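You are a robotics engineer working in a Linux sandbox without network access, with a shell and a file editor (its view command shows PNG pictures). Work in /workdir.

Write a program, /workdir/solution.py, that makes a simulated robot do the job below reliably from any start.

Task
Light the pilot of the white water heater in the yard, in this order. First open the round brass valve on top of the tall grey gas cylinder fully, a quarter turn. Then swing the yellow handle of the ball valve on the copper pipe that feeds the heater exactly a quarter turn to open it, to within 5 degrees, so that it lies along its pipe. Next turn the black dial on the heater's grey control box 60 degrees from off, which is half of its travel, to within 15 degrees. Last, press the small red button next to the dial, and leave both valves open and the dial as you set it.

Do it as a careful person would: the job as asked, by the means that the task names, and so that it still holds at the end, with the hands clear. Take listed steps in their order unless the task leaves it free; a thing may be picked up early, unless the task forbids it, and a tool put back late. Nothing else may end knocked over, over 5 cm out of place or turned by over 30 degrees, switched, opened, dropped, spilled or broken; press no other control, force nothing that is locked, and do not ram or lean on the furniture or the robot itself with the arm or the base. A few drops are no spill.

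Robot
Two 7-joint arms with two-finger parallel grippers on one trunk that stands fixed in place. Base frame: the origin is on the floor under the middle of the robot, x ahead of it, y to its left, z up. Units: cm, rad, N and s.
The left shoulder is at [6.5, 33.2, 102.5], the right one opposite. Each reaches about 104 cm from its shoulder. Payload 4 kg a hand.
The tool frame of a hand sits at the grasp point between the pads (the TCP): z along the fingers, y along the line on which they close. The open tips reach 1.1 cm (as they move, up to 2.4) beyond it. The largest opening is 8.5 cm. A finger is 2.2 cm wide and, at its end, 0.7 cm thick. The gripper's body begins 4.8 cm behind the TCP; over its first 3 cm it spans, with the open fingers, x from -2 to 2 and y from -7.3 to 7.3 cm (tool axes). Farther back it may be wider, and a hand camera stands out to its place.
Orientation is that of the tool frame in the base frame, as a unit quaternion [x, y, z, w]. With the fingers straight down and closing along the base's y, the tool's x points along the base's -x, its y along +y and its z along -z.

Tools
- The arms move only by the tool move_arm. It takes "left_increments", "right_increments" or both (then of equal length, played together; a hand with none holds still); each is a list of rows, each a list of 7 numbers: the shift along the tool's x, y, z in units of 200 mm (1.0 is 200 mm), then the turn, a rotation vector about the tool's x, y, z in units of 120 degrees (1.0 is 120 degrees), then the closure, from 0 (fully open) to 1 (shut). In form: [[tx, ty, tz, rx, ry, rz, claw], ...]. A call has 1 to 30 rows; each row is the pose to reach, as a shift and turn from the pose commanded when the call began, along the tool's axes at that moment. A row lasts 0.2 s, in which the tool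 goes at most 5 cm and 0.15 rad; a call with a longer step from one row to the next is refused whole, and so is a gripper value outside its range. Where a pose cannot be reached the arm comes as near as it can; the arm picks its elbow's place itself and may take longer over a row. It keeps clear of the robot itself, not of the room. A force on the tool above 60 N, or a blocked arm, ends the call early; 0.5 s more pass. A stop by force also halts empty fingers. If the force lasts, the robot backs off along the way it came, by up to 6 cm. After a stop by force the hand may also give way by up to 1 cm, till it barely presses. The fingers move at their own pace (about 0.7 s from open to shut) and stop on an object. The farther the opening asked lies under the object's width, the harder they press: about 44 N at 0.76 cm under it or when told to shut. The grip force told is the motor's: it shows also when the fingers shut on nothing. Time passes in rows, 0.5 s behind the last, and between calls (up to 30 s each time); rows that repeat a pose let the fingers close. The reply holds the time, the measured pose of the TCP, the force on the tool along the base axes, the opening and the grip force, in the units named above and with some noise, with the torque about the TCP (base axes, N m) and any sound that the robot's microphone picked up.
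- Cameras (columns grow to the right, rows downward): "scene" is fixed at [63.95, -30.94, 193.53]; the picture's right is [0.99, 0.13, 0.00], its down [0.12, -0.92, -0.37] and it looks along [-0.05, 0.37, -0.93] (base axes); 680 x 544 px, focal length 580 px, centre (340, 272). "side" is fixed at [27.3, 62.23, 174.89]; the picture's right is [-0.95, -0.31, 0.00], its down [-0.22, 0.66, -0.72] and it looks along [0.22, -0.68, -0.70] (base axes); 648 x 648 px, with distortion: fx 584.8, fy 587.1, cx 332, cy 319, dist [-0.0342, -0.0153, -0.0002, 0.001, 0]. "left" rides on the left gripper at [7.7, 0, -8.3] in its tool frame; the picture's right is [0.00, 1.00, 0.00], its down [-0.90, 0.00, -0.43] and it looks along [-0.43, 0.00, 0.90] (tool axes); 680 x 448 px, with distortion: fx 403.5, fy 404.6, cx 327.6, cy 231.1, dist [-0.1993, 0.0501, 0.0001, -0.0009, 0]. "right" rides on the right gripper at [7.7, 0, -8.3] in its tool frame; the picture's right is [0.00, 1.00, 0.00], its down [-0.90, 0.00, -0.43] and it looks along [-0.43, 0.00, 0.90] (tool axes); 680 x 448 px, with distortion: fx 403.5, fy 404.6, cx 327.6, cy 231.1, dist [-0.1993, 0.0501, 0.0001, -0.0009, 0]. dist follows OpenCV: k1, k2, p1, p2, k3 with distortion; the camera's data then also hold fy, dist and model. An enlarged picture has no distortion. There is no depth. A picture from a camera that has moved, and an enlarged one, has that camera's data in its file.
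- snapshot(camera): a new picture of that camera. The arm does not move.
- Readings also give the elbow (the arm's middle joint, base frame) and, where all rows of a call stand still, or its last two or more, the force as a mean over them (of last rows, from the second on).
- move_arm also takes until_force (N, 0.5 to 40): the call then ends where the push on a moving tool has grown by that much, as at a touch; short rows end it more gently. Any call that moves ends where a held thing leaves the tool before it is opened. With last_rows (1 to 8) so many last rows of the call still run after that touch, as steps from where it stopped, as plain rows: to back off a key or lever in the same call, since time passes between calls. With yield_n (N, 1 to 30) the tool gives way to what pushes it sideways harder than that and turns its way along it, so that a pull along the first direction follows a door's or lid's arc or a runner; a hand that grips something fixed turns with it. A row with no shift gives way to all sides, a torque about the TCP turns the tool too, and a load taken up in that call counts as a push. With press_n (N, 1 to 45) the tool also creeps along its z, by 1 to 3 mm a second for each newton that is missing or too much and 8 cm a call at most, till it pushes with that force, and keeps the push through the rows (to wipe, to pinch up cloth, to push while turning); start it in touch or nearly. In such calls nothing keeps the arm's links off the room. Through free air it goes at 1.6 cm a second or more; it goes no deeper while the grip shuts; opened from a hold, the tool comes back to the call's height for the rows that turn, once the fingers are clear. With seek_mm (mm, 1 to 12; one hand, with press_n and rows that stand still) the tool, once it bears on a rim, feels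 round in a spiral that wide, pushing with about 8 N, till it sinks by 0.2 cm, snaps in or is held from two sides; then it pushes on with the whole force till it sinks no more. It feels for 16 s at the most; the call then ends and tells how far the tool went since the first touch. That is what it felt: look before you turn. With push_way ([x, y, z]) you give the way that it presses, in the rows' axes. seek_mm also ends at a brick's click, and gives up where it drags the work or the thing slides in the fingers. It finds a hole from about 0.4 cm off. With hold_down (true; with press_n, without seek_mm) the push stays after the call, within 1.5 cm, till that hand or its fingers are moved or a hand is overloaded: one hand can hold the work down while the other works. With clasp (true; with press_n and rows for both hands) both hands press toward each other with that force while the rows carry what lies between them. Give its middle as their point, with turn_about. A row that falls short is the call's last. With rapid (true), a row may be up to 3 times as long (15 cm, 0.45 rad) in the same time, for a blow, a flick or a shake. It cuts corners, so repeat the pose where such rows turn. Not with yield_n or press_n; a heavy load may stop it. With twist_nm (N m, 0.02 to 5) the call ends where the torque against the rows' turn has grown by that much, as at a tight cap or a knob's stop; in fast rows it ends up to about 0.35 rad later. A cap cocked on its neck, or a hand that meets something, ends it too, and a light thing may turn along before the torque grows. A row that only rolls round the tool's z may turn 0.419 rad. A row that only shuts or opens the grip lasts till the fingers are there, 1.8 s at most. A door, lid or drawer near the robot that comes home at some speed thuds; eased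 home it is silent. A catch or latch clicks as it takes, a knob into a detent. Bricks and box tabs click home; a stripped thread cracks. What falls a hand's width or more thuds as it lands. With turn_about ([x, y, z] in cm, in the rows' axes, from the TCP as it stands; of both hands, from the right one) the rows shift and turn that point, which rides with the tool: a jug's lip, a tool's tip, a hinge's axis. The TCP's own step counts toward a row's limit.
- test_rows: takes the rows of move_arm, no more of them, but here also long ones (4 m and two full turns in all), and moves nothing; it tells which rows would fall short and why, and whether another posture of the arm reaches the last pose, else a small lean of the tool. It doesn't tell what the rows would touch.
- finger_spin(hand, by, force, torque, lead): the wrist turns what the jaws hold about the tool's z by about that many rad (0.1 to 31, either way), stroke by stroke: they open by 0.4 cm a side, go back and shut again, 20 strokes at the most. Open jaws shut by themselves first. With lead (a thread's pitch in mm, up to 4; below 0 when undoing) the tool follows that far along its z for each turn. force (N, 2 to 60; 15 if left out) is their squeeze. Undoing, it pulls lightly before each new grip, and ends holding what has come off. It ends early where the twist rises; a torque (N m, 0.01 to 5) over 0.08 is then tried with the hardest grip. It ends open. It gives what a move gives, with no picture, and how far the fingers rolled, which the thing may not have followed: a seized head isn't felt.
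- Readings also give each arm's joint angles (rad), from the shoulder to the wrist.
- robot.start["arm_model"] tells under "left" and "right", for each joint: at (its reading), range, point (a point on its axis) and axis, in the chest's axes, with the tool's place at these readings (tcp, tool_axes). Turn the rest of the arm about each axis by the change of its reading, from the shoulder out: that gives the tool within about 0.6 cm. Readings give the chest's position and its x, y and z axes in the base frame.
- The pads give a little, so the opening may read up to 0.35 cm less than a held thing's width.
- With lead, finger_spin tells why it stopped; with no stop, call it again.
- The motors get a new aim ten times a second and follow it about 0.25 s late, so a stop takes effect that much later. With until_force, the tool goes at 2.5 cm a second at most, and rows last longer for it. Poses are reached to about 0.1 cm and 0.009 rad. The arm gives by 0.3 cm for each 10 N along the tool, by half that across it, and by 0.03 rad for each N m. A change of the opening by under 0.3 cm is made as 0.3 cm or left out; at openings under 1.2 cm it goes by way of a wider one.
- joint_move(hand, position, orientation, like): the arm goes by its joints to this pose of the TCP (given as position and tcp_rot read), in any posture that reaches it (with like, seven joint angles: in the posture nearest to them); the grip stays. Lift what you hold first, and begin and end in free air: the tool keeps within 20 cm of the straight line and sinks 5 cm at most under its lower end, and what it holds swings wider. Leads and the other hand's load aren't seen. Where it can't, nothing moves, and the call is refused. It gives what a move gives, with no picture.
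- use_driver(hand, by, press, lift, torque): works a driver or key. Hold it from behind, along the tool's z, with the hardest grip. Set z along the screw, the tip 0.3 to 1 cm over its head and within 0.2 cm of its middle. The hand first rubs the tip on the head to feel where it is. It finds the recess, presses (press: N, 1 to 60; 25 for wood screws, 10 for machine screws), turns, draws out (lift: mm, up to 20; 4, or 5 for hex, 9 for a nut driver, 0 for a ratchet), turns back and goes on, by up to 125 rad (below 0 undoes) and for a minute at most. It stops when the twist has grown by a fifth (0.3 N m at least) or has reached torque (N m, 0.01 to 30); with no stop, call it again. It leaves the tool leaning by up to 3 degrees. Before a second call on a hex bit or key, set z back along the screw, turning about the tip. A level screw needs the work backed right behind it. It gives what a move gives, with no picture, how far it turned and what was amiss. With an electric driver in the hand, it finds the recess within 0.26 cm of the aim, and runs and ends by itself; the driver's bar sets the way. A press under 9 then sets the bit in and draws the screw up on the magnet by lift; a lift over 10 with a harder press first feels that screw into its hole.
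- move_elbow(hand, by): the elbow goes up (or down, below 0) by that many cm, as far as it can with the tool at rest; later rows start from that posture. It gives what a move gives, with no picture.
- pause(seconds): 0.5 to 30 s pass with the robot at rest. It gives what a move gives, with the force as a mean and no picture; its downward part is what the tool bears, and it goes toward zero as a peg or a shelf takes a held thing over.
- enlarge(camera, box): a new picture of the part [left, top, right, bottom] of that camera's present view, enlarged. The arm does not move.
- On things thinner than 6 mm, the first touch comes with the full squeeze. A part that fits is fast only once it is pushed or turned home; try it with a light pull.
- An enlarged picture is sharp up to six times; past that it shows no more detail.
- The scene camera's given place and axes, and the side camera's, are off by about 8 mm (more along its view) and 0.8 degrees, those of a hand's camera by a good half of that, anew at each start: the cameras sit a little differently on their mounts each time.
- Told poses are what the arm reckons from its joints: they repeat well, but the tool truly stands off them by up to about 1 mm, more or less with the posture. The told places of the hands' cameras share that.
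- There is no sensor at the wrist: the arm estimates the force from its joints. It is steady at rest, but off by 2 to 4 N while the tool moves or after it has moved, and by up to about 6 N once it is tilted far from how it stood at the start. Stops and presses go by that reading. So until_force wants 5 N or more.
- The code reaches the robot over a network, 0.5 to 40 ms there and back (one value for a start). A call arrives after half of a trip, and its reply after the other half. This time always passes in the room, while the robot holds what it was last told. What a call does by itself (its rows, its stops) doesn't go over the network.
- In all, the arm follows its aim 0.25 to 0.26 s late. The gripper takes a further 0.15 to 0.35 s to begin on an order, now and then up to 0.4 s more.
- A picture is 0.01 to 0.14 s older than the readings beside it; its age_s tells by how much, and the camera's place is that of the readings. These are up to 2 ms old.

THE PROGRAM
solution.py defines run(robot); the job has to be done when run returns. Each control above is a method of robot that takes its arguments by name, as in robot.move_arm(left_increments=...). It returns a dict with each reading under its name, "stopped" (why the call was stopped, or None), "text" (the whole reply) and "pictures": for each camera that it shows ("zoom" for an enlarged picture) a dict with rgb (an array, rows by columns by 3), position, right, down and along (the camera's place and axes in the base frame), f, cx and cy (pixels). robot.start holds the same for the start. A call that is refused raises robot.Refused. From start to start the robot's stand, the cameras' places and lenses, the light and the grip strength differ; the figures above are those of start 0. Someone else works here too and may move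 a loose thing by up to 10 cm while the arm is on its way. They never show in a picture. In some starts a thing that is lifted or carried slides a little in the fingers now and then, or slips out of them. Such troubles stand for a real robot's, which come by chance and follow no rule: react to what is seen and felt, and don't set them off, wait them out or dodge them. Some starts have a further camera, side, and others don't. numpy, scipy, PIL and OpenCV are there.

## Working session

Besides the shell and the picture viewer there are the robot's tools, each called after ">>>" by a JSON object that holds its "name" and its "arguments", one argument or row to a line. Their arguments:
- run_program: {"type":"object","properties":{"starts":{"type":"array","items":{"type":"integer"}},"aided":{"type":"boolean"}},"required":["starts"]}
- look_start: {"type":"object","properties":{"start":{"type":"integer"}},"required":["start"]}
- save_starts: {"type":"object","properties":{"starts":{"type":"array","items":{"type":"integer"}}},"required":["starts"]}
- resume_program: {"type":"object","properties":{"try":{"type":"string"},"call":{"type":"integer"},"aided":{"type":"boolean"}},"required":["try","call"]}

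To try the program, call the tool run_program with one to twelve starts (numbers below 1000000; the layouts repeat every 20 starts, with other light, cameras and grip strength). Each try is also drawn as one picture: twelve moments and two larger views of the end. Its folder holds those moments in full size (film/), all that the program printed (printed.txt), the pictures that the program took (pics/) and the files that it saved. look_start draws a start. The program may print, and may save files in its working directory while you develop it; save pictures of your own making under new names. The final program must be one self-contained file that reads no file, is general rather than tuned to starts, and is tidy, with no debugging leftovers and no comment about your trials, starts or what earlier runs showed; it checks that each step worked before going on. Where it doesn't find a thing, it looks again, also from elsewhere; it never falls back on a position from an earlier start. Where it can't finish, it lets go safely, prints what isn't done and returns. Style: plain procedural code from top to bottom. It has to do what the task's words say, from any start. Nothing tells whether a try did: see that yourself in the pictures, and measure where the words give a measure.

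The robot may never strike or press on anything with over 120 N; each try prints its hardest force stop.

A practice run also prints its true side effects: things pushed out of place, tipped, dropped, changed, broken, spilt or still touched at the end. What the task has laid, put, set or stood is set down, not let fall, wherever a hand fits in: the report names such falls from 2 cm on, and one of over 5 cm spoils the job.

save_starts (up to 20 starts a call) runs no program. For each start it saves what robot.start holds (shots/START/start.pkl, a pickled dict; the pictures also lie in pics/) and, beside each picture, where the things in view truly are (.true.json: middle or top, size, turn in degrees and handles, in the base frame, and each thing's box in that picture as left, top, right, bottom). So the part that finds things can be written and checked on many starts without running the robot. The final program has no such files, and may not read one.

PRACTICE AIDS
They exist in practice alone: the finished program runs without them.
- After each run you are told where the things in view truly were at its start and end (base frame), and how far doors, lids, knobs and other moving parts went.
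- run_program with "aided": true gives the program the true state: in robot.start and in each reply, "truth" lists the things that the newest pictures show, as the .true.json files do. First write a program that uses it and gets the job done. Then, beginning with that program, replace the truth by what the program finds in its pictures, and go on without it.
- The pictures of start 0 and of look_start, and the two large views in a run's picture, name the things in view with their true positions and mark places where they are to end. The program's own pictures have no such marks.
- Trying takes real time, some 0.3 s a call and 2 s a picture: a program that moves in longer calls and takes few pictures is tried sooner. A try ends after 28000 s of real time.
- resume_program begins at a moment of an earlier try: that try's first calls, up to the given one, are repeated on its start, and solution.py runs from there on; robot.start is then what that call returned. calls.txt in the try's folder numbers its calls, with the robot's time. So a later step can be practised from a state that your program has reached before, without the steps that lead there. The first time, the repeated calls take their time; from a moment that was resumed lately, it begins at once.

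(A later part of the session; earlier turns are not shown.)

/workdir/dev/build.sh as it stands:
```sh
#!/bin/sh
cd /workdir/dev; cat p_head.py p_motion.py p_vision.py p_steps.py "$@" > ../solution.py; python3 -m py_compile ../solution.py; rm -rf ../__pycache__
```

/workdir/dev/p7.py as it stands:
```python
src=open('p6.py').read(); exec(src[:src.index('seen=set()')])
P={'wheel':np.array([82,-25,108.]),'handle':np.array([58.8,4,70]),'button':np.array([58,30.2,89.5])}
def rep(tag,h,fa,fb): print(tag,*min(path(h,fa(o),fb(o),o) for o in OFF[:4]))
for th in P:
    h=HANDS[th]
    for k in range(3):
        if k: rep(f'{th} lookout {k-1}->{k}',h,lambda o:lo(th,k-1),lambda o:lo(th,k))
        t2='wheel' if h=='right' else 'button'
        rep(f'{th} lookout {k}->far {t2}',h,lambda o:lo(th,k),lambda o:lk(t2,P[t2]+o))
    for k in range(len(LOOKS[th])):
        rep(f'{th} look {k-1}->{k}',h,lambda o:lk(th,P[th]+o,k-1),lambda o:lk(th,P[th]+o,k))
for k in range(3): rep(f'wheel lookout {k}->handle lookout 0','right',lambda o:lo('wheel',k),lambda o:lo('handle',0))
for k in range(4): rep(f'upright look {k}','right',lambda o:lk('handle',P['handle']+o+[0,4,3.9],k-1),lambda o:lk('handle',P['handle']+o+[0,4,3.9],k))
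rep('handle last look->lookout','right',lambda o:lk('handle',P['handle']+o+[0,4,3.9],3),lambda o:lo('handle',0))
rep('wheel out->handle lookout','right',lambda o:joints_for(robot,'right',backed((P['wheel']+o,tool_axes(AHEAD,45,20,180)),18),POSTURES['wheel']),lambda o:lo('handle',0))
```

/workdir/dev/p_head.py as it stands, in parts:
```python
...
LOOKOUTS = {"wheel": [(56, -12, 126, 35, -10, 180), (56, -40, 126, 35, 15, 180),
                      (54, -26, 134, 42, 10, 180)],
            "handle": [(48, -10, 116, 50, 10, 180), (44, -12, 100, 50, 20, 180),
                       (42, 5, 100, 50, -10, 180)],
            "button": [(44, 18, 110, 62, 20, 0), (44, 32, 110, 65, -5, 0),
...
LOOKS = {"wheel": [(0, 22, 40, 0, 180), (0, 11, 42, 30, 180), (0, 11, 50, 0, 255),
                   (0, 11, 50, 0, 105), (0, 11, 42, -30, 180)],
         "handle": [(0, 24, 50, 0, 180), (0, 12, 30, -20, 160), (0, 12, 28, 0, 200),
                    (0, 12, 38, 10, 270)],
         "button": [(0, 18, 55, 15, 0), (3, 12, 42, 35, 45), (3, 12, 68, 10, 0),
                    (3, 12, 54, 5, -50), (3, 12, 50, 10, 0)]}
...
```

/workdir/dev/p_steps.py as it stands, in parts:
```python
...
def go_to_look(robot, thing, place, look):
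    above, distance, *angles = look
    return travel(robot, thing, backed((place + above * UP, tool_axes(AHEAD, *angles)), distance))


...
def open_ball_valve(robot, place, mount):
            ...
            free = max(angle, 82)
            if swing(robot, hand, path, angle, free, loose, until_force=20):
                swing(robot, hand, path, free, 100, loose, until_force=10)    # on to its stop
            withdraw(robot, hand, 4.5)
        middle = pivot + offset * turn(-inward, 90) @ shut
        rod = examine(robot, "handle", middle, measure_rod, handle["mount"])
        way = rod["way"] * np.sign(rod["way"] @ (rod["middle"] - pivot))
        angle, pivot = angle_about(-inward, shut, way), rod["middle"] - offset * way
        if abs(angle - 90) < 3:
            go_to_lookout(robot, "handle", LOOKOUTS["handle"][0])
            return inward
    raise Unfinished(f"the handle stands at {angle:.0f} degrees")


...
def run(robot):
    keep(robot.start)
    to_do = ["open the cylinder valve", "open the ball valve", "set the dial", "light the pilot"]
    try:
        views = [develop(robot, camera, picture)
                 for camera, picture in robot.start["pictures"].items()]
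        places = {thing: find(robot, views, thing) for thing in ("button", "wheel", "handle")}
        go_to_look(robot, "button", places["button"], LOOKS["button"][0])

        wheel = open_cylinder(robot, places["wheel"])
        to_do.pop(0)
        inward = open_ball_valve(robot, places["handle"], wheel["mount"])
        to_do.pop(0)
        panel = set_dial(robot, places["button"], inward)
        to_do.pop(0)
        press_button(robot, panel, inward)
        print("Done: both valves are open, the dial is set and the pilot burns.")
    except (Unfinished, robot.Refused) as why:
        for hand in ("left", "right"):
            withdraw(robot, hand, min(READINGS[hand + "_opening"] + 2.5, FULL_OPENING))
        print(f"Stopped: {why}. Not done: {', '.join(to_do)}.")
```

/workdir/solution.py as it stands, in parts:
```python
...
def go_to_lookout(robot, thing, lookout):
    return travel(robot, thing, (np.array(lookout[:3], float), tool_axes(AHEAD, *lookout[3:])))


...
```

```bash
cd /workdir/dev; python3 - <<'E'
s=open('p_steps.py').read()
s=s.replace('''        if abs(angle - 90) < 3:
            go_to_lookout(''','''        if abs(angle - 90) < 3:
            go_to_look(robot, "handle", middle, LOOKS["handle"][0])
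            go_to_lookout(''')
s=s.replace('''        go_to_look(robot, "button", places["button"], LOOKS["button"][0])

''','''        go_to_look(robot, "button", places["button"], LOOKS["button"][0])    # out of the way

''')
open('p_steps.py','w').write(s)
s=open('p_head.py').read()
s=s.replace('(54, -26, 134, 42, 10, 180)','(60, -20, 130, 42, 10, 180)').replace('(42, 5, 100, 50, -10, 180)','(42, -2, 104, 50, 0, 180)')
open('p_head.py','w').write(s)
E
sed -i "s/lk('handle',P\['handle'\]+o+\[0,4,3.9\],3),lambda o:lo/lk('handle',P['handle']+o+[0,4,3.9],0),lambda o:lo/" p7.py; python3 p7.py | grep -E "lookout" | grep -v button; ./build.sh; awk 'length>100' ../solution.py; grep -nE "print|open\(|truth|start [0-9]|debug" ../solution.py; python3 - <<'E'
import ast,re
s=open('/workdir/solution.py').read(); t=ast.parse(s)
names=[n.name for n in t.body if isinstance(n,(ast.FunctionDef,ast.ClassDef))]+[x.id for n in t.body if isinstance(n,ast.Assign) for x in n.targets]
print('unused:',[n for n in names if len(re.findall(r'\b%s\b'%n,s))<2])
E
sed -n 1,62p ../solution.py
```

```text
wheel lookout 0->far wheel 18.4 tip wheel
wheel lookout 0->1 18.6 upper stand
wheel lookout 1->far wheel 19.1 fore stand
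wheel lookout 1->2 17.2 upper stand
wheel lookout 2->far wheel 17.6 upper stand
handle lookout 0->far wheel 13.7 tip heater
handle lookout 0->1 16.1 fore stand
handle lookout 1->far wheel 16.1 fore stand
handle lookout 1->2 16.1 fore stand
handle lookout 2->far wheel 10.0 tip heater
wheel lookout 0->handle lookout 0 14.9 tip heater
wheel lookout 1->handle lookout 0 15.5 fore stand
wheel lookout 2->handle lookout 0 16.3 tip heater
handle last look->lookout 14.2 tip pipe
wheel out->handle lookout 12.4 tip wheel
691:        print("Done: both valves are open, the dial is set and the pilot burns.")
695:        print(f"Stopped: {why}. Not done: {', '.join(to_do)}.")
unused: []
"""Light the water heater's pilot: cylinder valve, ball valve, dial, button.

Lengths are in cm and angles in degrees. A pose is (position, 3x3 axes) of a TCP
in the base frame.
"""
import itertools

import cv2
import numpy as np
from scipy.optimize import least_squares
from scipy.spatial.transform import Rotation

AHEAD = np.array([1.0, 0.0, 0.0])
UP = np.array([0.0, 0.0, 1.0])
FULL_OPENING = 8.5
TIP_REACH = 2.35        # nearly shut fingertips, beyond the TCP
FINGER_HALF_WIDTH = 1.1
APPROACH = 6.0          # length of the straight way into and out of a grip
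CREEP = 1.5             # step in which the wheel's stop is felt for
FIRM = 0.35             # rise of the mean torque, N m, that shows that stop
ATTEMPTS = 3

# The hand that works each thing, and its arm's posture: the joint angles (rad) from which
# the inverse kinematics starts, and how far to the left the elbow is drawn.
HANDS = {"wheel": "right", "handle": "right", "button": "left"}
POSTURES = {"wheel": ([0.0, 0.5, -0.3, 1.2, 0.3, 0.7, -0.2], 0.0),
            "handle": ([0.7, 1.1, -0.5, 1.9, -1.0, -1.3, 0.0], -12.0),
            "button": ([-0.8, 0.5, -1.3, 2.2, 1.6, 0.9, 1.3], 25.0)}
# Where that hand searches from: x, y, z, pitch, yaw, roll.
LOOKOUTS = {"wheel": [(56, -12, 126, 35, -10, 180), (56, -40, 126, 35, 15, 180),
                      (60, -20, 130, 42, 10, 180)],
            "handle": [(48, -10, 116, 50, 10, 180), (44, -12, 100, 50, 20, 180),
                       (42, -2, 104, 50, 0, 180)],
            "button": [(44, 18, 110, 62, 20, 0), (44, 32, 110, 65, -5, 0),
                       (42, 26, 106, 68, 5, 0)]}
# How it looks at the thing once found: height of the aim over it, distance, pitch, yaw, roll.
LOOKS = {"wheel": [(0, 22, 40, 0, 180), (0, 11, 42, 30, 180), (0, 11, 50, 0, 255),
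                   (0, 11, 50, 0, 105), (0, 11, 42, -30, 180)],
         "handle": [(0, 24, 50, 0, 180), (0, 12, 30, -20, 160), (0, 12, 28, 0, 200),
                    (0, 12, 38, 10, 270)],
         "button": [(0, 18, 55, 15, 0), (3, 12, 42, 35, 45), (3, 12, 68, 10, 0),
                    (3, 12, 54, 5, -50), (3, 12, 50, 10, 0)]}

# Hue from, hue to, least saturation and least value.
COLOURS = {"wheel": (34, 56, 0.33, 0.10), "handle": (42, 64, 0.42, 0.15),
           "button": (-18, 11, 0.42, 0.15), "copper": (8, 33, 0.45, 0.08)}
# Least and greatest (width, length) that each thing shows from any side.
SIZES = {"wheel": ((3.0, 5.0), (7.8, 8.5)), "handle": ((0.9, 4.0), (2.6, 12.0)),
         "button": ((0.6, 1.2), (2.8, 3.0)), "pointer": ((0.08, 0.7), (0.7, 2.2))}
POINTER_RADIUS = 1.3    # from the dial's axis to the middle of its white mark

COMPASS = np.array([f(np.arange(48) * np.pi / 24) for f in (np.cos, np.sin)])
MOUNT_SPREAD = [0.3, 0.3, 0.5, 0.006, 0.006, 0.006]

READINGS = {}           # the robot's latest reply


class Unfinished(Exception):
    """A step could not be done or could not be confirmed."""


# ---------------------------------------------------------------- geometry
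```

>>> {"name": "run_program", "arguments": {
  "starts": [500000,654321,27182,7703,91844,33305,8086,412347,88888,999989,3610,72231]
}}

```text
start 500000: the program ran to its end; ended at 260 s after 122 calls; force stops 0; side effects: none; picture: runs/014_start500000/film.png
truly, at the start (base frame, cm): gas cylinder valve middle [82.0, -25.0, 108.0], turned to 0.0 degrees (shut 0.0, open 90.0); water heater gas cock middle [58.9, 4.5, 70.0], turned to -0.0 degrees (shut 0.0, open 90.0); water heater dial middle [58.0, 34.5, 95.0], turned to -0.0 degrees (shut 0.0, open 120.0); pilot button middle [58.4, 30.2, 89.5], slid to -0.0 (shut 0.0, open 0.4)
truly, at the end (base frame, cm): gas cylinder valve middle [82.0, -25.0, 108.0], turned to 89.9 degrees (shut 0.0, open 90.0); water heater gas cock middle [58.9, 8.0, 73.5], turned to 90.0 degrees (shut 0.0, open 90.0); water heater dial middle [58.0, 34.5, 95.0], turned to 61.7 degrees (shut 0.0, open 120.0); pilot button middle [58.4, 30.2, 89.5], slid to -0.0 (shut 0.0, open 0.4); yard door bolt middle [61.7, 65.0, 85.0], slid to 0.0 (shut 3.5, open 0.0)
truly, parts that move: gas cylinder valve turns from 0 (shut) to 90 (open) degrees: 0 at the start, 0 to 90 on the way, 89.9 at the end; water heater gas cock turns from 0 (shut) to 90 (open) degrees: -0 at the start, -0 to 90 on the way, 90 at the end; water heater dial turns from 0 (shut) to 120 (open) degrees: -0 at the start, -0 to 61.8 on the way, 61.7 at the end; pilot button slides from 0 (shut) to 4 (open) mm: -0 at the start, -0 to 4 on the way, -0 at the end; yard door bolt slides from 35 (shut) to 0 (open) mm: 0 at the start, 0 to 0 on the way, 0 at the end
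Done: both valves are open, the dial is set and the pilot burns.

start 654321: the program ran to its end; ended at 260 s after 123 calls; force stops 0; side effects: none; picture: runs/014_start654321/film.png
truly, at the start (base frame, cm): gas cylinder valve middle [82.0, -30.0, 108.0], turned to 0.0 degrees (shut 0.0, open 90.0); water heater gas cock middle [58.9, -0.5, 70.0], turned to -0.0 degrees (shut 0.0, open 90.0); water heater dial middle [58.0, 29.5, 95.0], turned to -0.0 degrees (shut 0.0, open 120.0); pilot button middle [58.4, 25.2, 89.5], slid to -0.0 (shut 0.0, open 0.4)
truly, at the end (base frame, cm): gas cylinder valve middle [82.0, -30.0, 108.0], turned to 90.0 degrees (shut 0.0, open 90.0); water heater gas cock middle [58.9, 3.0, 73.5], turned to 90.0 degrees (shut 0.0, open 90.0); water heater dial middle [58.0, 29.5, 95.0], turned to 61.2 degrees (shut 0.0, open 120.0); pilot button middle [58.4, 25.2, 89.5], slid to -0.0 (shut 0.0, open 0.4); yard door bolt middle [61.7, 60.0, 85.0], slid to 0.0 (shut 3.5, open 0.0)
truly, parts that move: gas cylinder valve turns from 0 (shut) to 90 (open) degrees: 0 at the start, 0 to 90 on the way, 90 at the end; water heater gas cock turns from 0 (shut) to 90 (open) degrees: -0 at the start, -0 to 90 on the way, 90 at the end; water heater dial turns from 0 (shut) to 120 (open) degrees: -0 at the start, -0 to 61.2 on the way, 61.2 at the end; pilot button slides from 0 (shut) to 4 (open) mm: -0 at the start, -0 to 4 on the way, -0 at the end; yard door bolt slides from 35 (shut) to 0 (open) mm: 0 at the start, 0 to 0 on the way, 0 at the end
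Done: both valves are open, the dial is set and the pilot burns.

start 27182: the program ran to its end; ended at 262 s after 120 calls; force stops 0; side effects: none; picture: runs/014_start27182/film.png
truly, at the start (base frame, cm): gas cylinder valve middle [82.0, -20.0, 108.0], turned to 0.0 degrees (shut 0.0, open 90.0); water heater gas cock middle [58.9, 9.5, 70.0], turned to -0.0 degrees (shut 0.0, open 90.0); water heater dial middle [58.0, 39.5, 95.0], turned to -0.0 degrees (shut 0.0, open 120.0); pilot button middle [58.4, 35.2, 89.5], slid to -0.0 (shut 0.0, open 0.4)
truly, at the end (base frame, cm): gas cylinder valve middle [82.0, -20.0, 108.0], turned to 90.0 degrees (shut 0.0, open 90.0); water heater gas cock middle [58.9, 13.0, 73.5], turned to 90.0 degrees (shut 0.0, open 90.0); water heater dial middle [58.0, 39.5, 95.0], turned to 62.4 degrees (shut 0.0, open 120.0); pilot button middle [58.4, 35.2, 89.5], slid to -0.0 (shut 0.0, open 0.4); yard door bolt middle [61.7, 70.0, 85.0], slid to 0.0 (shut 3.5, open 0.0)
truly, parts that move: gas cylinder valve turns from 0 (shut) to 90 (open) degrees: 0 at the start, 0 to 90 on the way, 90 at the end; water heater gas cock turns from 0 (shut) to 90 (open) degrees: -0 at the start, -0 to 90 on the way, 90 at the end; water heater dial turns from 0 (shut) to 120 (open) degrees: -0 at the start, -0 to 62.4 on the way, 62.4 at the end; pilot button slides from 0 (shut) to 4 (open) mm: -0 at the start, -0 to 4 on the way, -0 at the end; yard door bolt slides from 35 (shut) to 0 (open) mm: 0 at the start, 0 to 0 on the way, 0 at the end
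Done: both valves are open, the dial is set and the pilot burns.

start 7703: the program ran to its end; ended at 294 s after 146 calls; force stops 0; side effects: none; picture: runs/014_start7703/film.png
truly, at the start (base frame, cm): gas cylinder valve middle [77.0, -25.0, 108.0], turned to 0.0 degrees (shut 0.0, open 90.0); water heater gas cock middle [53.9, 4.5, 70.0], turned to -0.0 degrees (shut 0.0, open 90.0); water heater dial middle [53.0, 34.5, 95.0], turned to -0.0 degrees (shut 0.0, open 120.0); pilot button middle [53.4, 30.2, 89.5], slid to -0.0 (shut 0.0, open 0.4)
truly, at the end (base frame, cm): gas cylinder valve middle [77.0, -25.0, 108.0], turned to 90.0 degrees (shut 0.0, open 90.0); water heater gas cock middle [53.9, 8.0, 73.5], turned to 90.0 degrees (shut 0.0, open 90.0); water heater dial middle [53.0, 34.5, 95.0], turned to 60.8 degrees (shut 0.0, open 120.0); pilot button middle [53.4, 30.2, 89.5], slid to -0.0 (shut 0.0, open 0.4); yard door bolt middle [56.7, 65.0, 85.0], slid to 0.0 (shut 3.5, open 0.0)
truly, parts that move: gas cylinder valve turns from 0 (shut) to 90 (open) degrees: 0 at the start, 0 to 90 on the way, 90 at the end; water heater gas cock turns from 0 (shut) to 90 (open) degrees: -0 at the start, -0 to 90 on the way, 90 at the end; water heater dial turns from 0 (shut) to 120 (open) degrees: -0 at the start, -0 to 60.8 on the way, 60.8 at the end; pilot button slides from 0 (shut) to 4 (open) mm: -0 at the start, -0 to 4 on the way, -0 at the end; yard door bolt slides from 35 (shut) to 0 (open) mm: 0 at the start, 0 to 0 on the way, 0 at the end
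Done: both valves are open, the dial is set and the pilot burns.

start 91844: the program ran to its end; ended at 260 s after 120 calls; force stops 0; side effects: none; picture: runs/014_start91844/film.png
truly, at the start (base frame, cm): gas cylinder valve middle [82.0, -25.0, 108.0], turned to 0.0 degrees (shut 0.0, open 90.0); water heater gas cock middle [58.9, 4.5, 70.0], turned to -0.0 degrees (shut 0.0, open 90.0); water heater dial middle [58.0, 34.5, 95.0], turned to -0.0 degrees (shut 0.0, open 120.0); pilot button middle [58.4, 30.2, 89.5], slid to -0.0 (shut 0.0, open 0.4)
truly, at the end (base frame, cm): gas cylinder valve middle [82.0, -25.0, 108.0], turned to 90.0 degrees (shut 0.0, open 90.0); water heater gas cock middle [58.9, 8.0, 73.5], turned to 90.0 degrees (shut 0.0, open 90.0); water heater dial middle [58.0, 34.5, 95.0], turned to 61.5 degrees (shut 0.0, open 120.0); pilot button middle [58.4, 30.2, 89.5], slid to -0.0 (shut 0.0, open 0.4); yard door bolt middle [61.7, 65.0, 85.0], slid to 0.0 (shut 3.5, open 0.0)
truly, parts that move: gas cylinder valve turns from 0 (shut) to 90 (open) degrees: 0 at the start, 0 to 90 on the way, 90 at the end; water heater gas cock turns from 0 (shut) to 90 (open) degrees: -0 at the start, -0 to 90 on the way, 90 at the end; water heater dial turns from 0 (shut) to 120 (open) degrees: -0 at the start, -0 to 61.5 on the way, 61.5 at the end; pilot button slides from 0 (shut) to 4 (open) mm: -0 at the start, -0 to 4 on the way, -0 at the end; yard door bolt slides from 35 (shut) to 0 (open) mm: 0 at the start, 0 to 0 on the way, 0 at the end
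Done: both valves are open, the dial is set and the pilot burns.

start 33305: the program ran to its end; ended at 260 s after 122 calls; force stops 0; side effects: none; picture: runs/014_start33305/film.png
truly, at the start (base frame, cm): gas cylinder valve middle [82.0, -30.0, 108.0], turned to 0.0 degrees (shut 0.0, open 90.0); water heater gas cock middle [58.9, -0.5, 70.0], turned to -0.0 degrees (shut 0.0, open 90.0); water heater dial middle [58.0, 29.5, 95.0], turned to -0.0 degrees (shut 0.0, open 120.0); pilot button middle [58.4, 25.2, 89.5], slid to -0.0 (shut 0.0, open 0.4)
truly, at the end (base frame, cm): gas cylinder valve middle [82.0, -30.0, 108.0], turned to 90.0 degrees (shut 0.0, open 90.0); water heater gas cock middle [58.9, 3.0, 73.5], turned to 90.0 degrees (shut 0.0, open 90.0); water heater dial middle [58.0, 29.5, 95.0], turned to 60.9 degrees (shut 0.0, open 120.0); pilot button middle [58.4, 25.2, 89.5], slid to -0.0 (shut 0.0, open 0.4); yard door bolt middle [61.7, 60.0, 85.0], slid to 0.0 (shut 3.5, open 0.0)
truly, parts that move: gas cylinder valve turns from 0 (shut) to 90 (open) degrees: 0 at the start, 0 to 90 on the way, 90 at the end; water heater gas cock turns from 0 (shut) to 90 (open) degrees: -0 at the start, -0 to 90 on the way, 90 at the end; water heater dial turns from 0 (shut) to 120 (open) degrees: -0 at the start, -0 to 60.9 on the way, 60.9 at the end; pilot button slides from 0 (shut) to 4 (open) mm: -0 at the start, -0 to 4 on the way, -0 at the end; yard door bolt slides from 35 (shut) to 0 (open) mm: 0 at the start, 0 to 0 on the way, 0 at the end
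Done: both valves are open, the dial is set and the pilot burns.

start 8086: the program ran to its end; ended at 260 s after 119 calls; force stops 0; side effects: none; picture: runs/014_start8086/film.png
truly, at the start (base frame, cm): gas cylinder valve middle [82.0, -20.0, 108.0], turned to 0.0 degrees (shut 0.0, open 90.0); water heater gas cock middle [58.9, 9.5, 70.0], turned to -0.0 degrees (shut 0.0, open 90.0); water heater dial middle [58.0, 39.5, 95.0], turned to -0.0 degrees (shut 0.0, open 120.0); pilot button middle [58.4, 35.2, 89.5], slid to -0.0 (shut 0.0, open 0.4)
truly, at the end (base frame, cm): gas cylinder valve middle [82.0, -20.0, 108.0], turned to 90.0 degrees (shut 0.0, open 90.0); water heater gas cock middle [58.9, 13.0, 73.5], turned to 90.0 degrees (shut 0.0, open 90.0); water heater dial middle [58.0, 39.5, 95.0], turned to 60.7 degrees (shut 0.0, open 120.0); pilot button middle [58.4, 35.2, 89.5], slid to -0.0 (shut 0.0, open 0.4); yard door bolt middle [61.7, 70.0, 85.0], slid to 0.0 (shut 3.5, open 0.0)
truly, parts that move: gas cylinder valve turns from 0 (shut) to 90 (open) degrees: 0 at the start, 0 to 90 on the way, 90 at the end; water heater gas cock turns from 0 (shut) to 90 (open) degrees: -0 at the start, -0 to 90 on the way, 90 at the end; water heater dial turns from 0 (shut) to 120 (open) degrees: -0 at the start, -0 to 60.7 on the way, 60.7 at the end; pilot button slides from 0 (shut) to 4 (open) mm: -0 at the start, -0 to 4 on the way, -0 at the end; yard door bolt slides from 35 (shut) to 0 (open) mm: 0 at the start, 0 to 0 on the way, 0 at the end
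Done: both valves are open, the dial is set and the pilot burns.

start 412347: the program ran to its end; ended at 267 s after 121 calls; force stops 0; side effects: none; picture: runs/014_start412347/film.png
truly, at the start (base frame, cm): gas cylinder valve middle [77.0, -25.0, 108.0], turned to 0.0 degrees (shut 0.0, open 90.0); water heater gas cock middle [53.9, 4.5, 70.0], turned to -0.0 degrees (shut 0.0, open 90.0); water heater dial middle [53.0, 34.5, 95.0], turned to -0.0 degrees (shut 0.0, open 120.0); pilot button middle [53.4, 30.2, 89.5], slid to -0.0 (shut 0.0, open 0.4)
truly, at the end (base frame, cm): gas cylinder valve middle [77.0, -25.0, 108.0], turned to 90.0 degrees (shut 0.0, open 90.0); water heater gas cock middle [53.9, 8.0, 73.5], turned to 90.0 degrees (shut 0.0, open 90.0); water heater dial middle [53.0, 34.5, 95.0], turned to 61.4 degrees (shut 0.0, open 120.0); pilot button middle [53.4, 30.2, 89.5], slid to -0.0 (shut 0.0, open 0.4); yard door bolt middle [56.7, 65.0, 85.0], slid to 0.0 (shut 3.5, open 0.0)
truly, parts that move: gas cylinder valve turns from 0 (shut) to 90 (open) degrees: 0 at the start, 0 to 90 on the way, 90 at the end; water heater gas cock turns from 0 (shut) to 90 (open) degrees: -0 at the start, -0 to 90 on the way, 90 at the end; water heater dial turns from 0 (shut) to 120 (open) degrees: -0 at the start, -0 to 61.4 on the way, 61.4 at the end; pilot button slides from 0 (shut) to 4 (open) mm: -0 at the start, -0 to 4 on the way, -0 at the end; yard door bolt slides from 35 (shut) to 0 (open) mm: 0 at the start, 0 to 0 on the way, 0 at the end
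Done: both valves are open, the dial is set and the pilot burns.

start 88888: the program ran to its end; ended at 257 s after 120 calls; force stops 0; side effects: none; picture: runs/014_start88888/film.png
truly, at the start (base frame, cm): gas cylinder valve middle [82.0, -25.0, 108.0], turned to 0.0 degrees (shut 0.0, open 90.0); water heater gas cock middle [58.9, 4.5, 70.0], turned to -0.0 degrees (shut 0.0, open 90.0); water heater dial middle [58.0, 34.5, 95.0], turned to -0.0 degrees (shut 0.0, open 120.0); pilot button middle [58.4, 30.2, 89.5], slid to -0.0 (shut 0.0, open 0.4)
truly, at the end (base frame, cm): gas cylinder valve middle [82.0, -25.0, 108.0], turned to 90.0 degrees (shut 0.0, open 90.0); water heater gas cock middle [58.9, 8.0, 73.5], turned to 90.0 degrees (shut 0.0, open 90.0); water heater dial middle [58.0, 34.5, 95.0], turned to 61.7 degrees (shut 0.0, open 120.0); pilot button middle [58.4, 30.2, 89.5], slid to -0.0 (shut 0.0, open 0.4); yard door bolt middle [61.7, 65.0, 85.0], slid to 0.0 (shut 3.5, open 0.0)
truly, parts that move: gas cylinder valve turns from 0 (shut) to 90 (open) degrees: 0 at the start, 0 to 90 on the way, 90 at the end; water heater gas cock turns from 0 (shut) to 90 (open) degrees: -0 at the start, -0 to 90 on the way, 90 at the end; water heater dial turns from 0 (shut) to 120 (open) degrees: -0 at the start, -0 to 61.8 on the way, 61.7 at the end; pilot button slides from 0 (shut) to 4 (open) mm: -0 at the start, -0 to 4 on the way, -0 at the end; yard door bolt slides from 35 (shut) to 0 (open) mm: 0 at the start, 0 to 0 on the way, 0 at the end
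Done: both valves are open, the dial is set and the pilot burns.

start 999989: the program ran to its end; ended at 257 s after 122 calls; force stops 0; side effects: none; picture: runs/014_start999989/film.png
truly, at the start (base frame, cm): gas cylinder valve middle [82.0, -30.0, 108.0], turned to 0.0 degrees (shut 0.0, open 90.0); water heater gas cock middle [58.9, -0.5, 70.0], turned to -0.0 degrees (shut 0.0, open 90.0); water heater dial middle [58.0, 29.5, 95.0], turned to -0.0 degrees (shut 0.0, open 120.0); pilot button middle [58.4, 25.2, 89.5], slid to -0.0 (shut 0.0, open 0.4)
truly, at the end (base frame, cm): gas cylinder valve middle [82.0, -30.0, 108.0], turned to 90.0 degrees (shut 0.0, open 90.0); water heater gas cock middle [58.9, 3.0, 73.5], turned to 90.0 degrees (shut 0.0, open 90.0); water heater dial middle [58.0, 29.5, 95.0], turned to 61.9 degrees (shut 0.0, open 120.0); pilot button middle [58.4, 25.2, 89.5], slid to -0.0 (shut 0.0, open 0.4); yard door bolt middle [61.7, 60.0, 85.0], slid to 0.0 (shut 3.5, open 0.0)
truly, parts that move: gas cylinder valve turns from 0 (shut) to 90 (open) degrees: 0 at the start, 0 to 90 on the way, 90 at the end; water heater gas cock turns from 0 (shut) to 90 (open) degrees: -0 at the start, -0 to 90 on the way, 90 at the end; water heater dial turns from 0 (shut) to 120 (open) degrees: -0 at the start, -0 to 61.9 on the way, 61.9 at the end; pilot button slides from 0 (shut) to 4 (open) mm: -0 at the start, -0 to 4 on the way, -0 at the end; yard door bolt slides from 35 (shut) to 0 (open) mm: 0 at the start, 0 to 0 on the way, 0 at the end
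Done: both valves are open, the dial is set and the pilot burns.

start 3610: the program ran to its end; ended at 266 s after 120 calls; force stops 0; side effects: none; picture: runs/014_start3610/film.png
truly, at the start (base frame, cm): gas cylinder valve middle [82.0, -20.0, 108.0], turned to 0.0 degrees (shut 0.0, open 90.0); water heater gas cock middle [58.9, 9.5, 70.0], turned to -0.0 degrees (shut 0.0, open 90.0); water heater dial middle [58.0, 39.5, 95.0], turned to -0.0 degrees (shut 0.0, open 120.0); pilot button middle [58.4, 35.2, 89.5], slid to -0.0 (shut 0.0, open 0.4)
truly, at the end (base frame, cm): gas cylinder valve middle [82.0, -20.0, 108.0], turned to 90.0 degrees (shut 0.0, open 90.0); water heater gas cock middle [58.9, 13.0, 73.5], turned to 90.0 degrees (shut 0.0, open 90.0); water heater dial middle [58.0, 39.5, 95.0], turned to 60.4 degrees (shut 0.0, open 120.0); pilot button middle [58.4, 35.2, 89.5], slid to -0.0 (shut 0.0, open 0.4); yard door bolt middle [61.7, 70.0, 85.0], slid to 0.0 (shut 3.5, open 0.0)
truly, parts that move: gas cylinder valve turns from 0 (shut) to 90 (open) degrees: 0 at the start, 0 to 90 on the way, 90 at the end; water heater gas cock turns from 0 (shut) to 90 (open) degrees: -0 at the start, -0 to 90 on the way, 90 at the end; water heater dial turns from 0 (shut) to 120 (open) degrees: -0 at the start, -0 to 60.4 on the way, 60.4 at the end; pilot button slides from 0 (shut) to 4 (open) mm: -0 at the start, -0 to 4 on the way, -0 at the end; yard door bolt slides from 35 (shut) to 0 (open) mm: 0 at the start, 0 to 0 on the way, 0 at the end
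Done: both valves are open, the dial is set and the pilot burns.

start 72231: the program ran to its end; ended at 266 s after 119 calls; force stops 0; side effects: none; picture: runs/014_start72231/film.png
truly, at the start (base frame, cm): gas cylinder valve middle [77.0, -25.0, 108.0], turned to 0.0 degrees (shut 0.0, open 90.0); water heater gas cock middle [53.9, 4.5, 70.0], turned to -0.0 degrees (shut 0.0, open 90.0); water heater dial middle [53.0, 34.5, 95.0], turned to -0.0 degrees (shut 0.0, open 120.0); pilot button middle [53.4, 30.2, 89.5], slid to -0.0 (shut 0.0, open 0.4)
truly, at the end (base frame, cm): gas cylinder valve middle [77.0, -25.0, 108.0], turned to 89.8 degrees (shut 0.0, open 90.0); water heater gas cock middle [53.9, 8.0, 73.5], turned to 90.0 degrees (shut 0.0, open 90.0); water heater dial middle [53.0, 34.5, 95.0], turned to 61.2 degrees (shut 0.0, open 120.0); pilot button middle [53.4, 30.2, 89.5], slid to -0.0 (shut 0.0, open 0.4); yard door bolt middle [56.7, 65.0, 85.0], slid to 0.0 (shut 3.5, open 0.0)
truly, parts that move: gas cylinder valve turns from 0 (shut) to 90 (open) degrees: 0 at the start, 0 to 90 on the way, 89.8 at the end; water heater gas cock turns from 0 (shut) to 90 (open) degrees: -0 at the start, -0 to 90 on the way, 90 at the end; water heater dial turns from 0 (shut) to 120 (open) degrees: -0 at the start, -0 to 61.2 on the way, 61.2 at the end; pilot button slides from 0 (shut) to 4 (open) mm: -0 at the start, -0 to 4 on the way, -0 at the end; yard door bolt slides from 35 (shut) to 0 (open) mm: 0 at the start, 0 to 0 on the way, 0 at the end
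Done: both valves are open, the dial is set and the pilot burns.
```

```bash
cd /workdir; wc -l solution.py; ls runs | tail -14; echo; cat runs/014_start7703/printed.txt; echo; cut -c1-170 runs/014_start7703/calls.txt
```

```text
695 solution.py
013_start4
013_start9
014_start27182
014_start33305
014_start3610
014_start412347
014_start500000
014_start654321
014_start72231
014_start7703
014_start8086
014_start88888
014_start91844
014_start999989

Done: both valves are open, the dial is set and the pilot burns.

1 7.1 s joint_move
2 7.2 s snapshot
3 13.1 s joint_move
4 13.1 s snapshot
5 20.6 s joint_move
6 20.6 s snapshot
7 22.4 s joint_move
8 23.8 s move_arm
9 29.6 s joint_move
10 29.7 s snapshot
11 36.3 s joint_move
12 36.4 s snapshot
13 45.4 s joint_move
14 45.4 s snapshot
15 53.6 s joint_move
16 53.6 s snapshot
17 61.0 s joint_move
18 61.0 s snapshot
19 62.6 s joint_move
20 63.9 s move_arm
21 66.9 s move_arm
22 68.6 s move_arm
23 69.5 s move_arm
24 75.7 s move_arm
25 77.4 s move_arm
26 78.7 s move_arm
27 83.0 s joint_move
28 84.3 s move_arm
29 87.3 s move_arm
30 89.0 s move_arm
31 89.9 s move_arm
32 93.7 s move_arm
33 94.8 s move_arm
34 95.9 s move_arm
35 97.0 s move_arm
36 98.2 s move_arm
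37 99.3 s move_arm
38 100.4 s move_arm
39 101.5 s move_arm
40 102.7 s move_arm
41 103.8 s move_arm
42 104.9 s move_arm
43 106.2 s move_arm
44 107.3 s move_arm
45 108.4 s move_arm
46 109.5 s move_arm
47 110.7 s move_arm
48 111.8 s move_arm
49 112.9 s move_arm
50 114.1 s move_arm
51 115.8 s move_arm
52 117.1 s move_arm
53 120.7 s joint_move
54 122.0 s move_arm
55 125.0 s move_arm
56 126.7 s move_arm
57 127.6 s move_arm
58 130.0 s move_arm
59 131.1 s move_arm
60 132.2 s move_arm
61 133.3 s move_arm
62 134.5 s move_arm
63 135.6 s move_arm
64 136.7 s move_arm
65 137.9 s move_arm
66 139.0 s move_arm
67 140.1 s move_arm
68 141.2 s move_arm
69 142.4 s move_arm
70 144.3 s move_arm
71 146.8 s move_arm
72 148.2 s move_arm
73 154.8 s joint_move
74 154.8 s snapshot
75 156.9 s joint_move
76 156.9 s snapshot
77 160.3 s joint_move
78 160.4 s snapshot
79 164.2 s joint_move
80 164.2 s snapshot
81 166.1 s joint_move
82 168.1 s move_arm
83 171.2 s move_arm
84 173.3 s move_arm
85 174.2 s move_arm
86 175.6 s move_arm
87 182.1 s move_arm
88 184.7 s move_arm
89 186.6 s move_arm
90 187.9 s move_arm
91 189.9 s move_arm
92 192.2 s joint_move
93 192.2 s snapshot
94 194.2 s joint_move
95 194.3 s snapshot
96 197.7 s joint_move
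97 197.7 s snapshot
98 201.6 s joint_move
99 201.6 s snapshot
100 208.2 s joint_move
101 212.1 s joint_move
102 213.4 s move_arm
103 214.2 s joint_move
104 214.2 s snapshot
105 216.6 s joint_move
106 216.7 s snapshot
107 219.3 s joint_move
108 219.3 s snapshot
109 223.4 s joint_move
110 223.4 s snapshot
111 226.0 s joint_move
112 226.0 s snapshot
113 228.3 s joint_move
114 230.4 s move_arm
115 233.6 s move_arm
116 235.5 s move_arm
117 236.4 s move_arm
118 243.0 s move_arm
119 244.7 s move_arm
120 246.0 s move_arm
121 248.2 s move_arm
122 251.9 s joint_move
123 251.9 s snapshot
124 254.3 s joint_move
125 254.4 s snapshot
126 257.0 s joint_move
127 257.0 s snapshot
128 261.1 s joint_move
129 261.1 s snapshot
130 263.7 s joint_move
131 263.7 s snapshot
132 265.5 s joint_move
133 265.5 s snapshot
134 267.7 s move_arm
135 271.6 s joint_move
136 273.9 s move_arm
137 279.3 s move_arm
138 280.0 s move_arm
139 283.6 s pause
140 284.3 s move_arm
141 285.6 s move_arm
142 286.9 s move_arm
143 289.3 s move_arm
144 293.5 s joint_move
145 293.5 s snapshot
```

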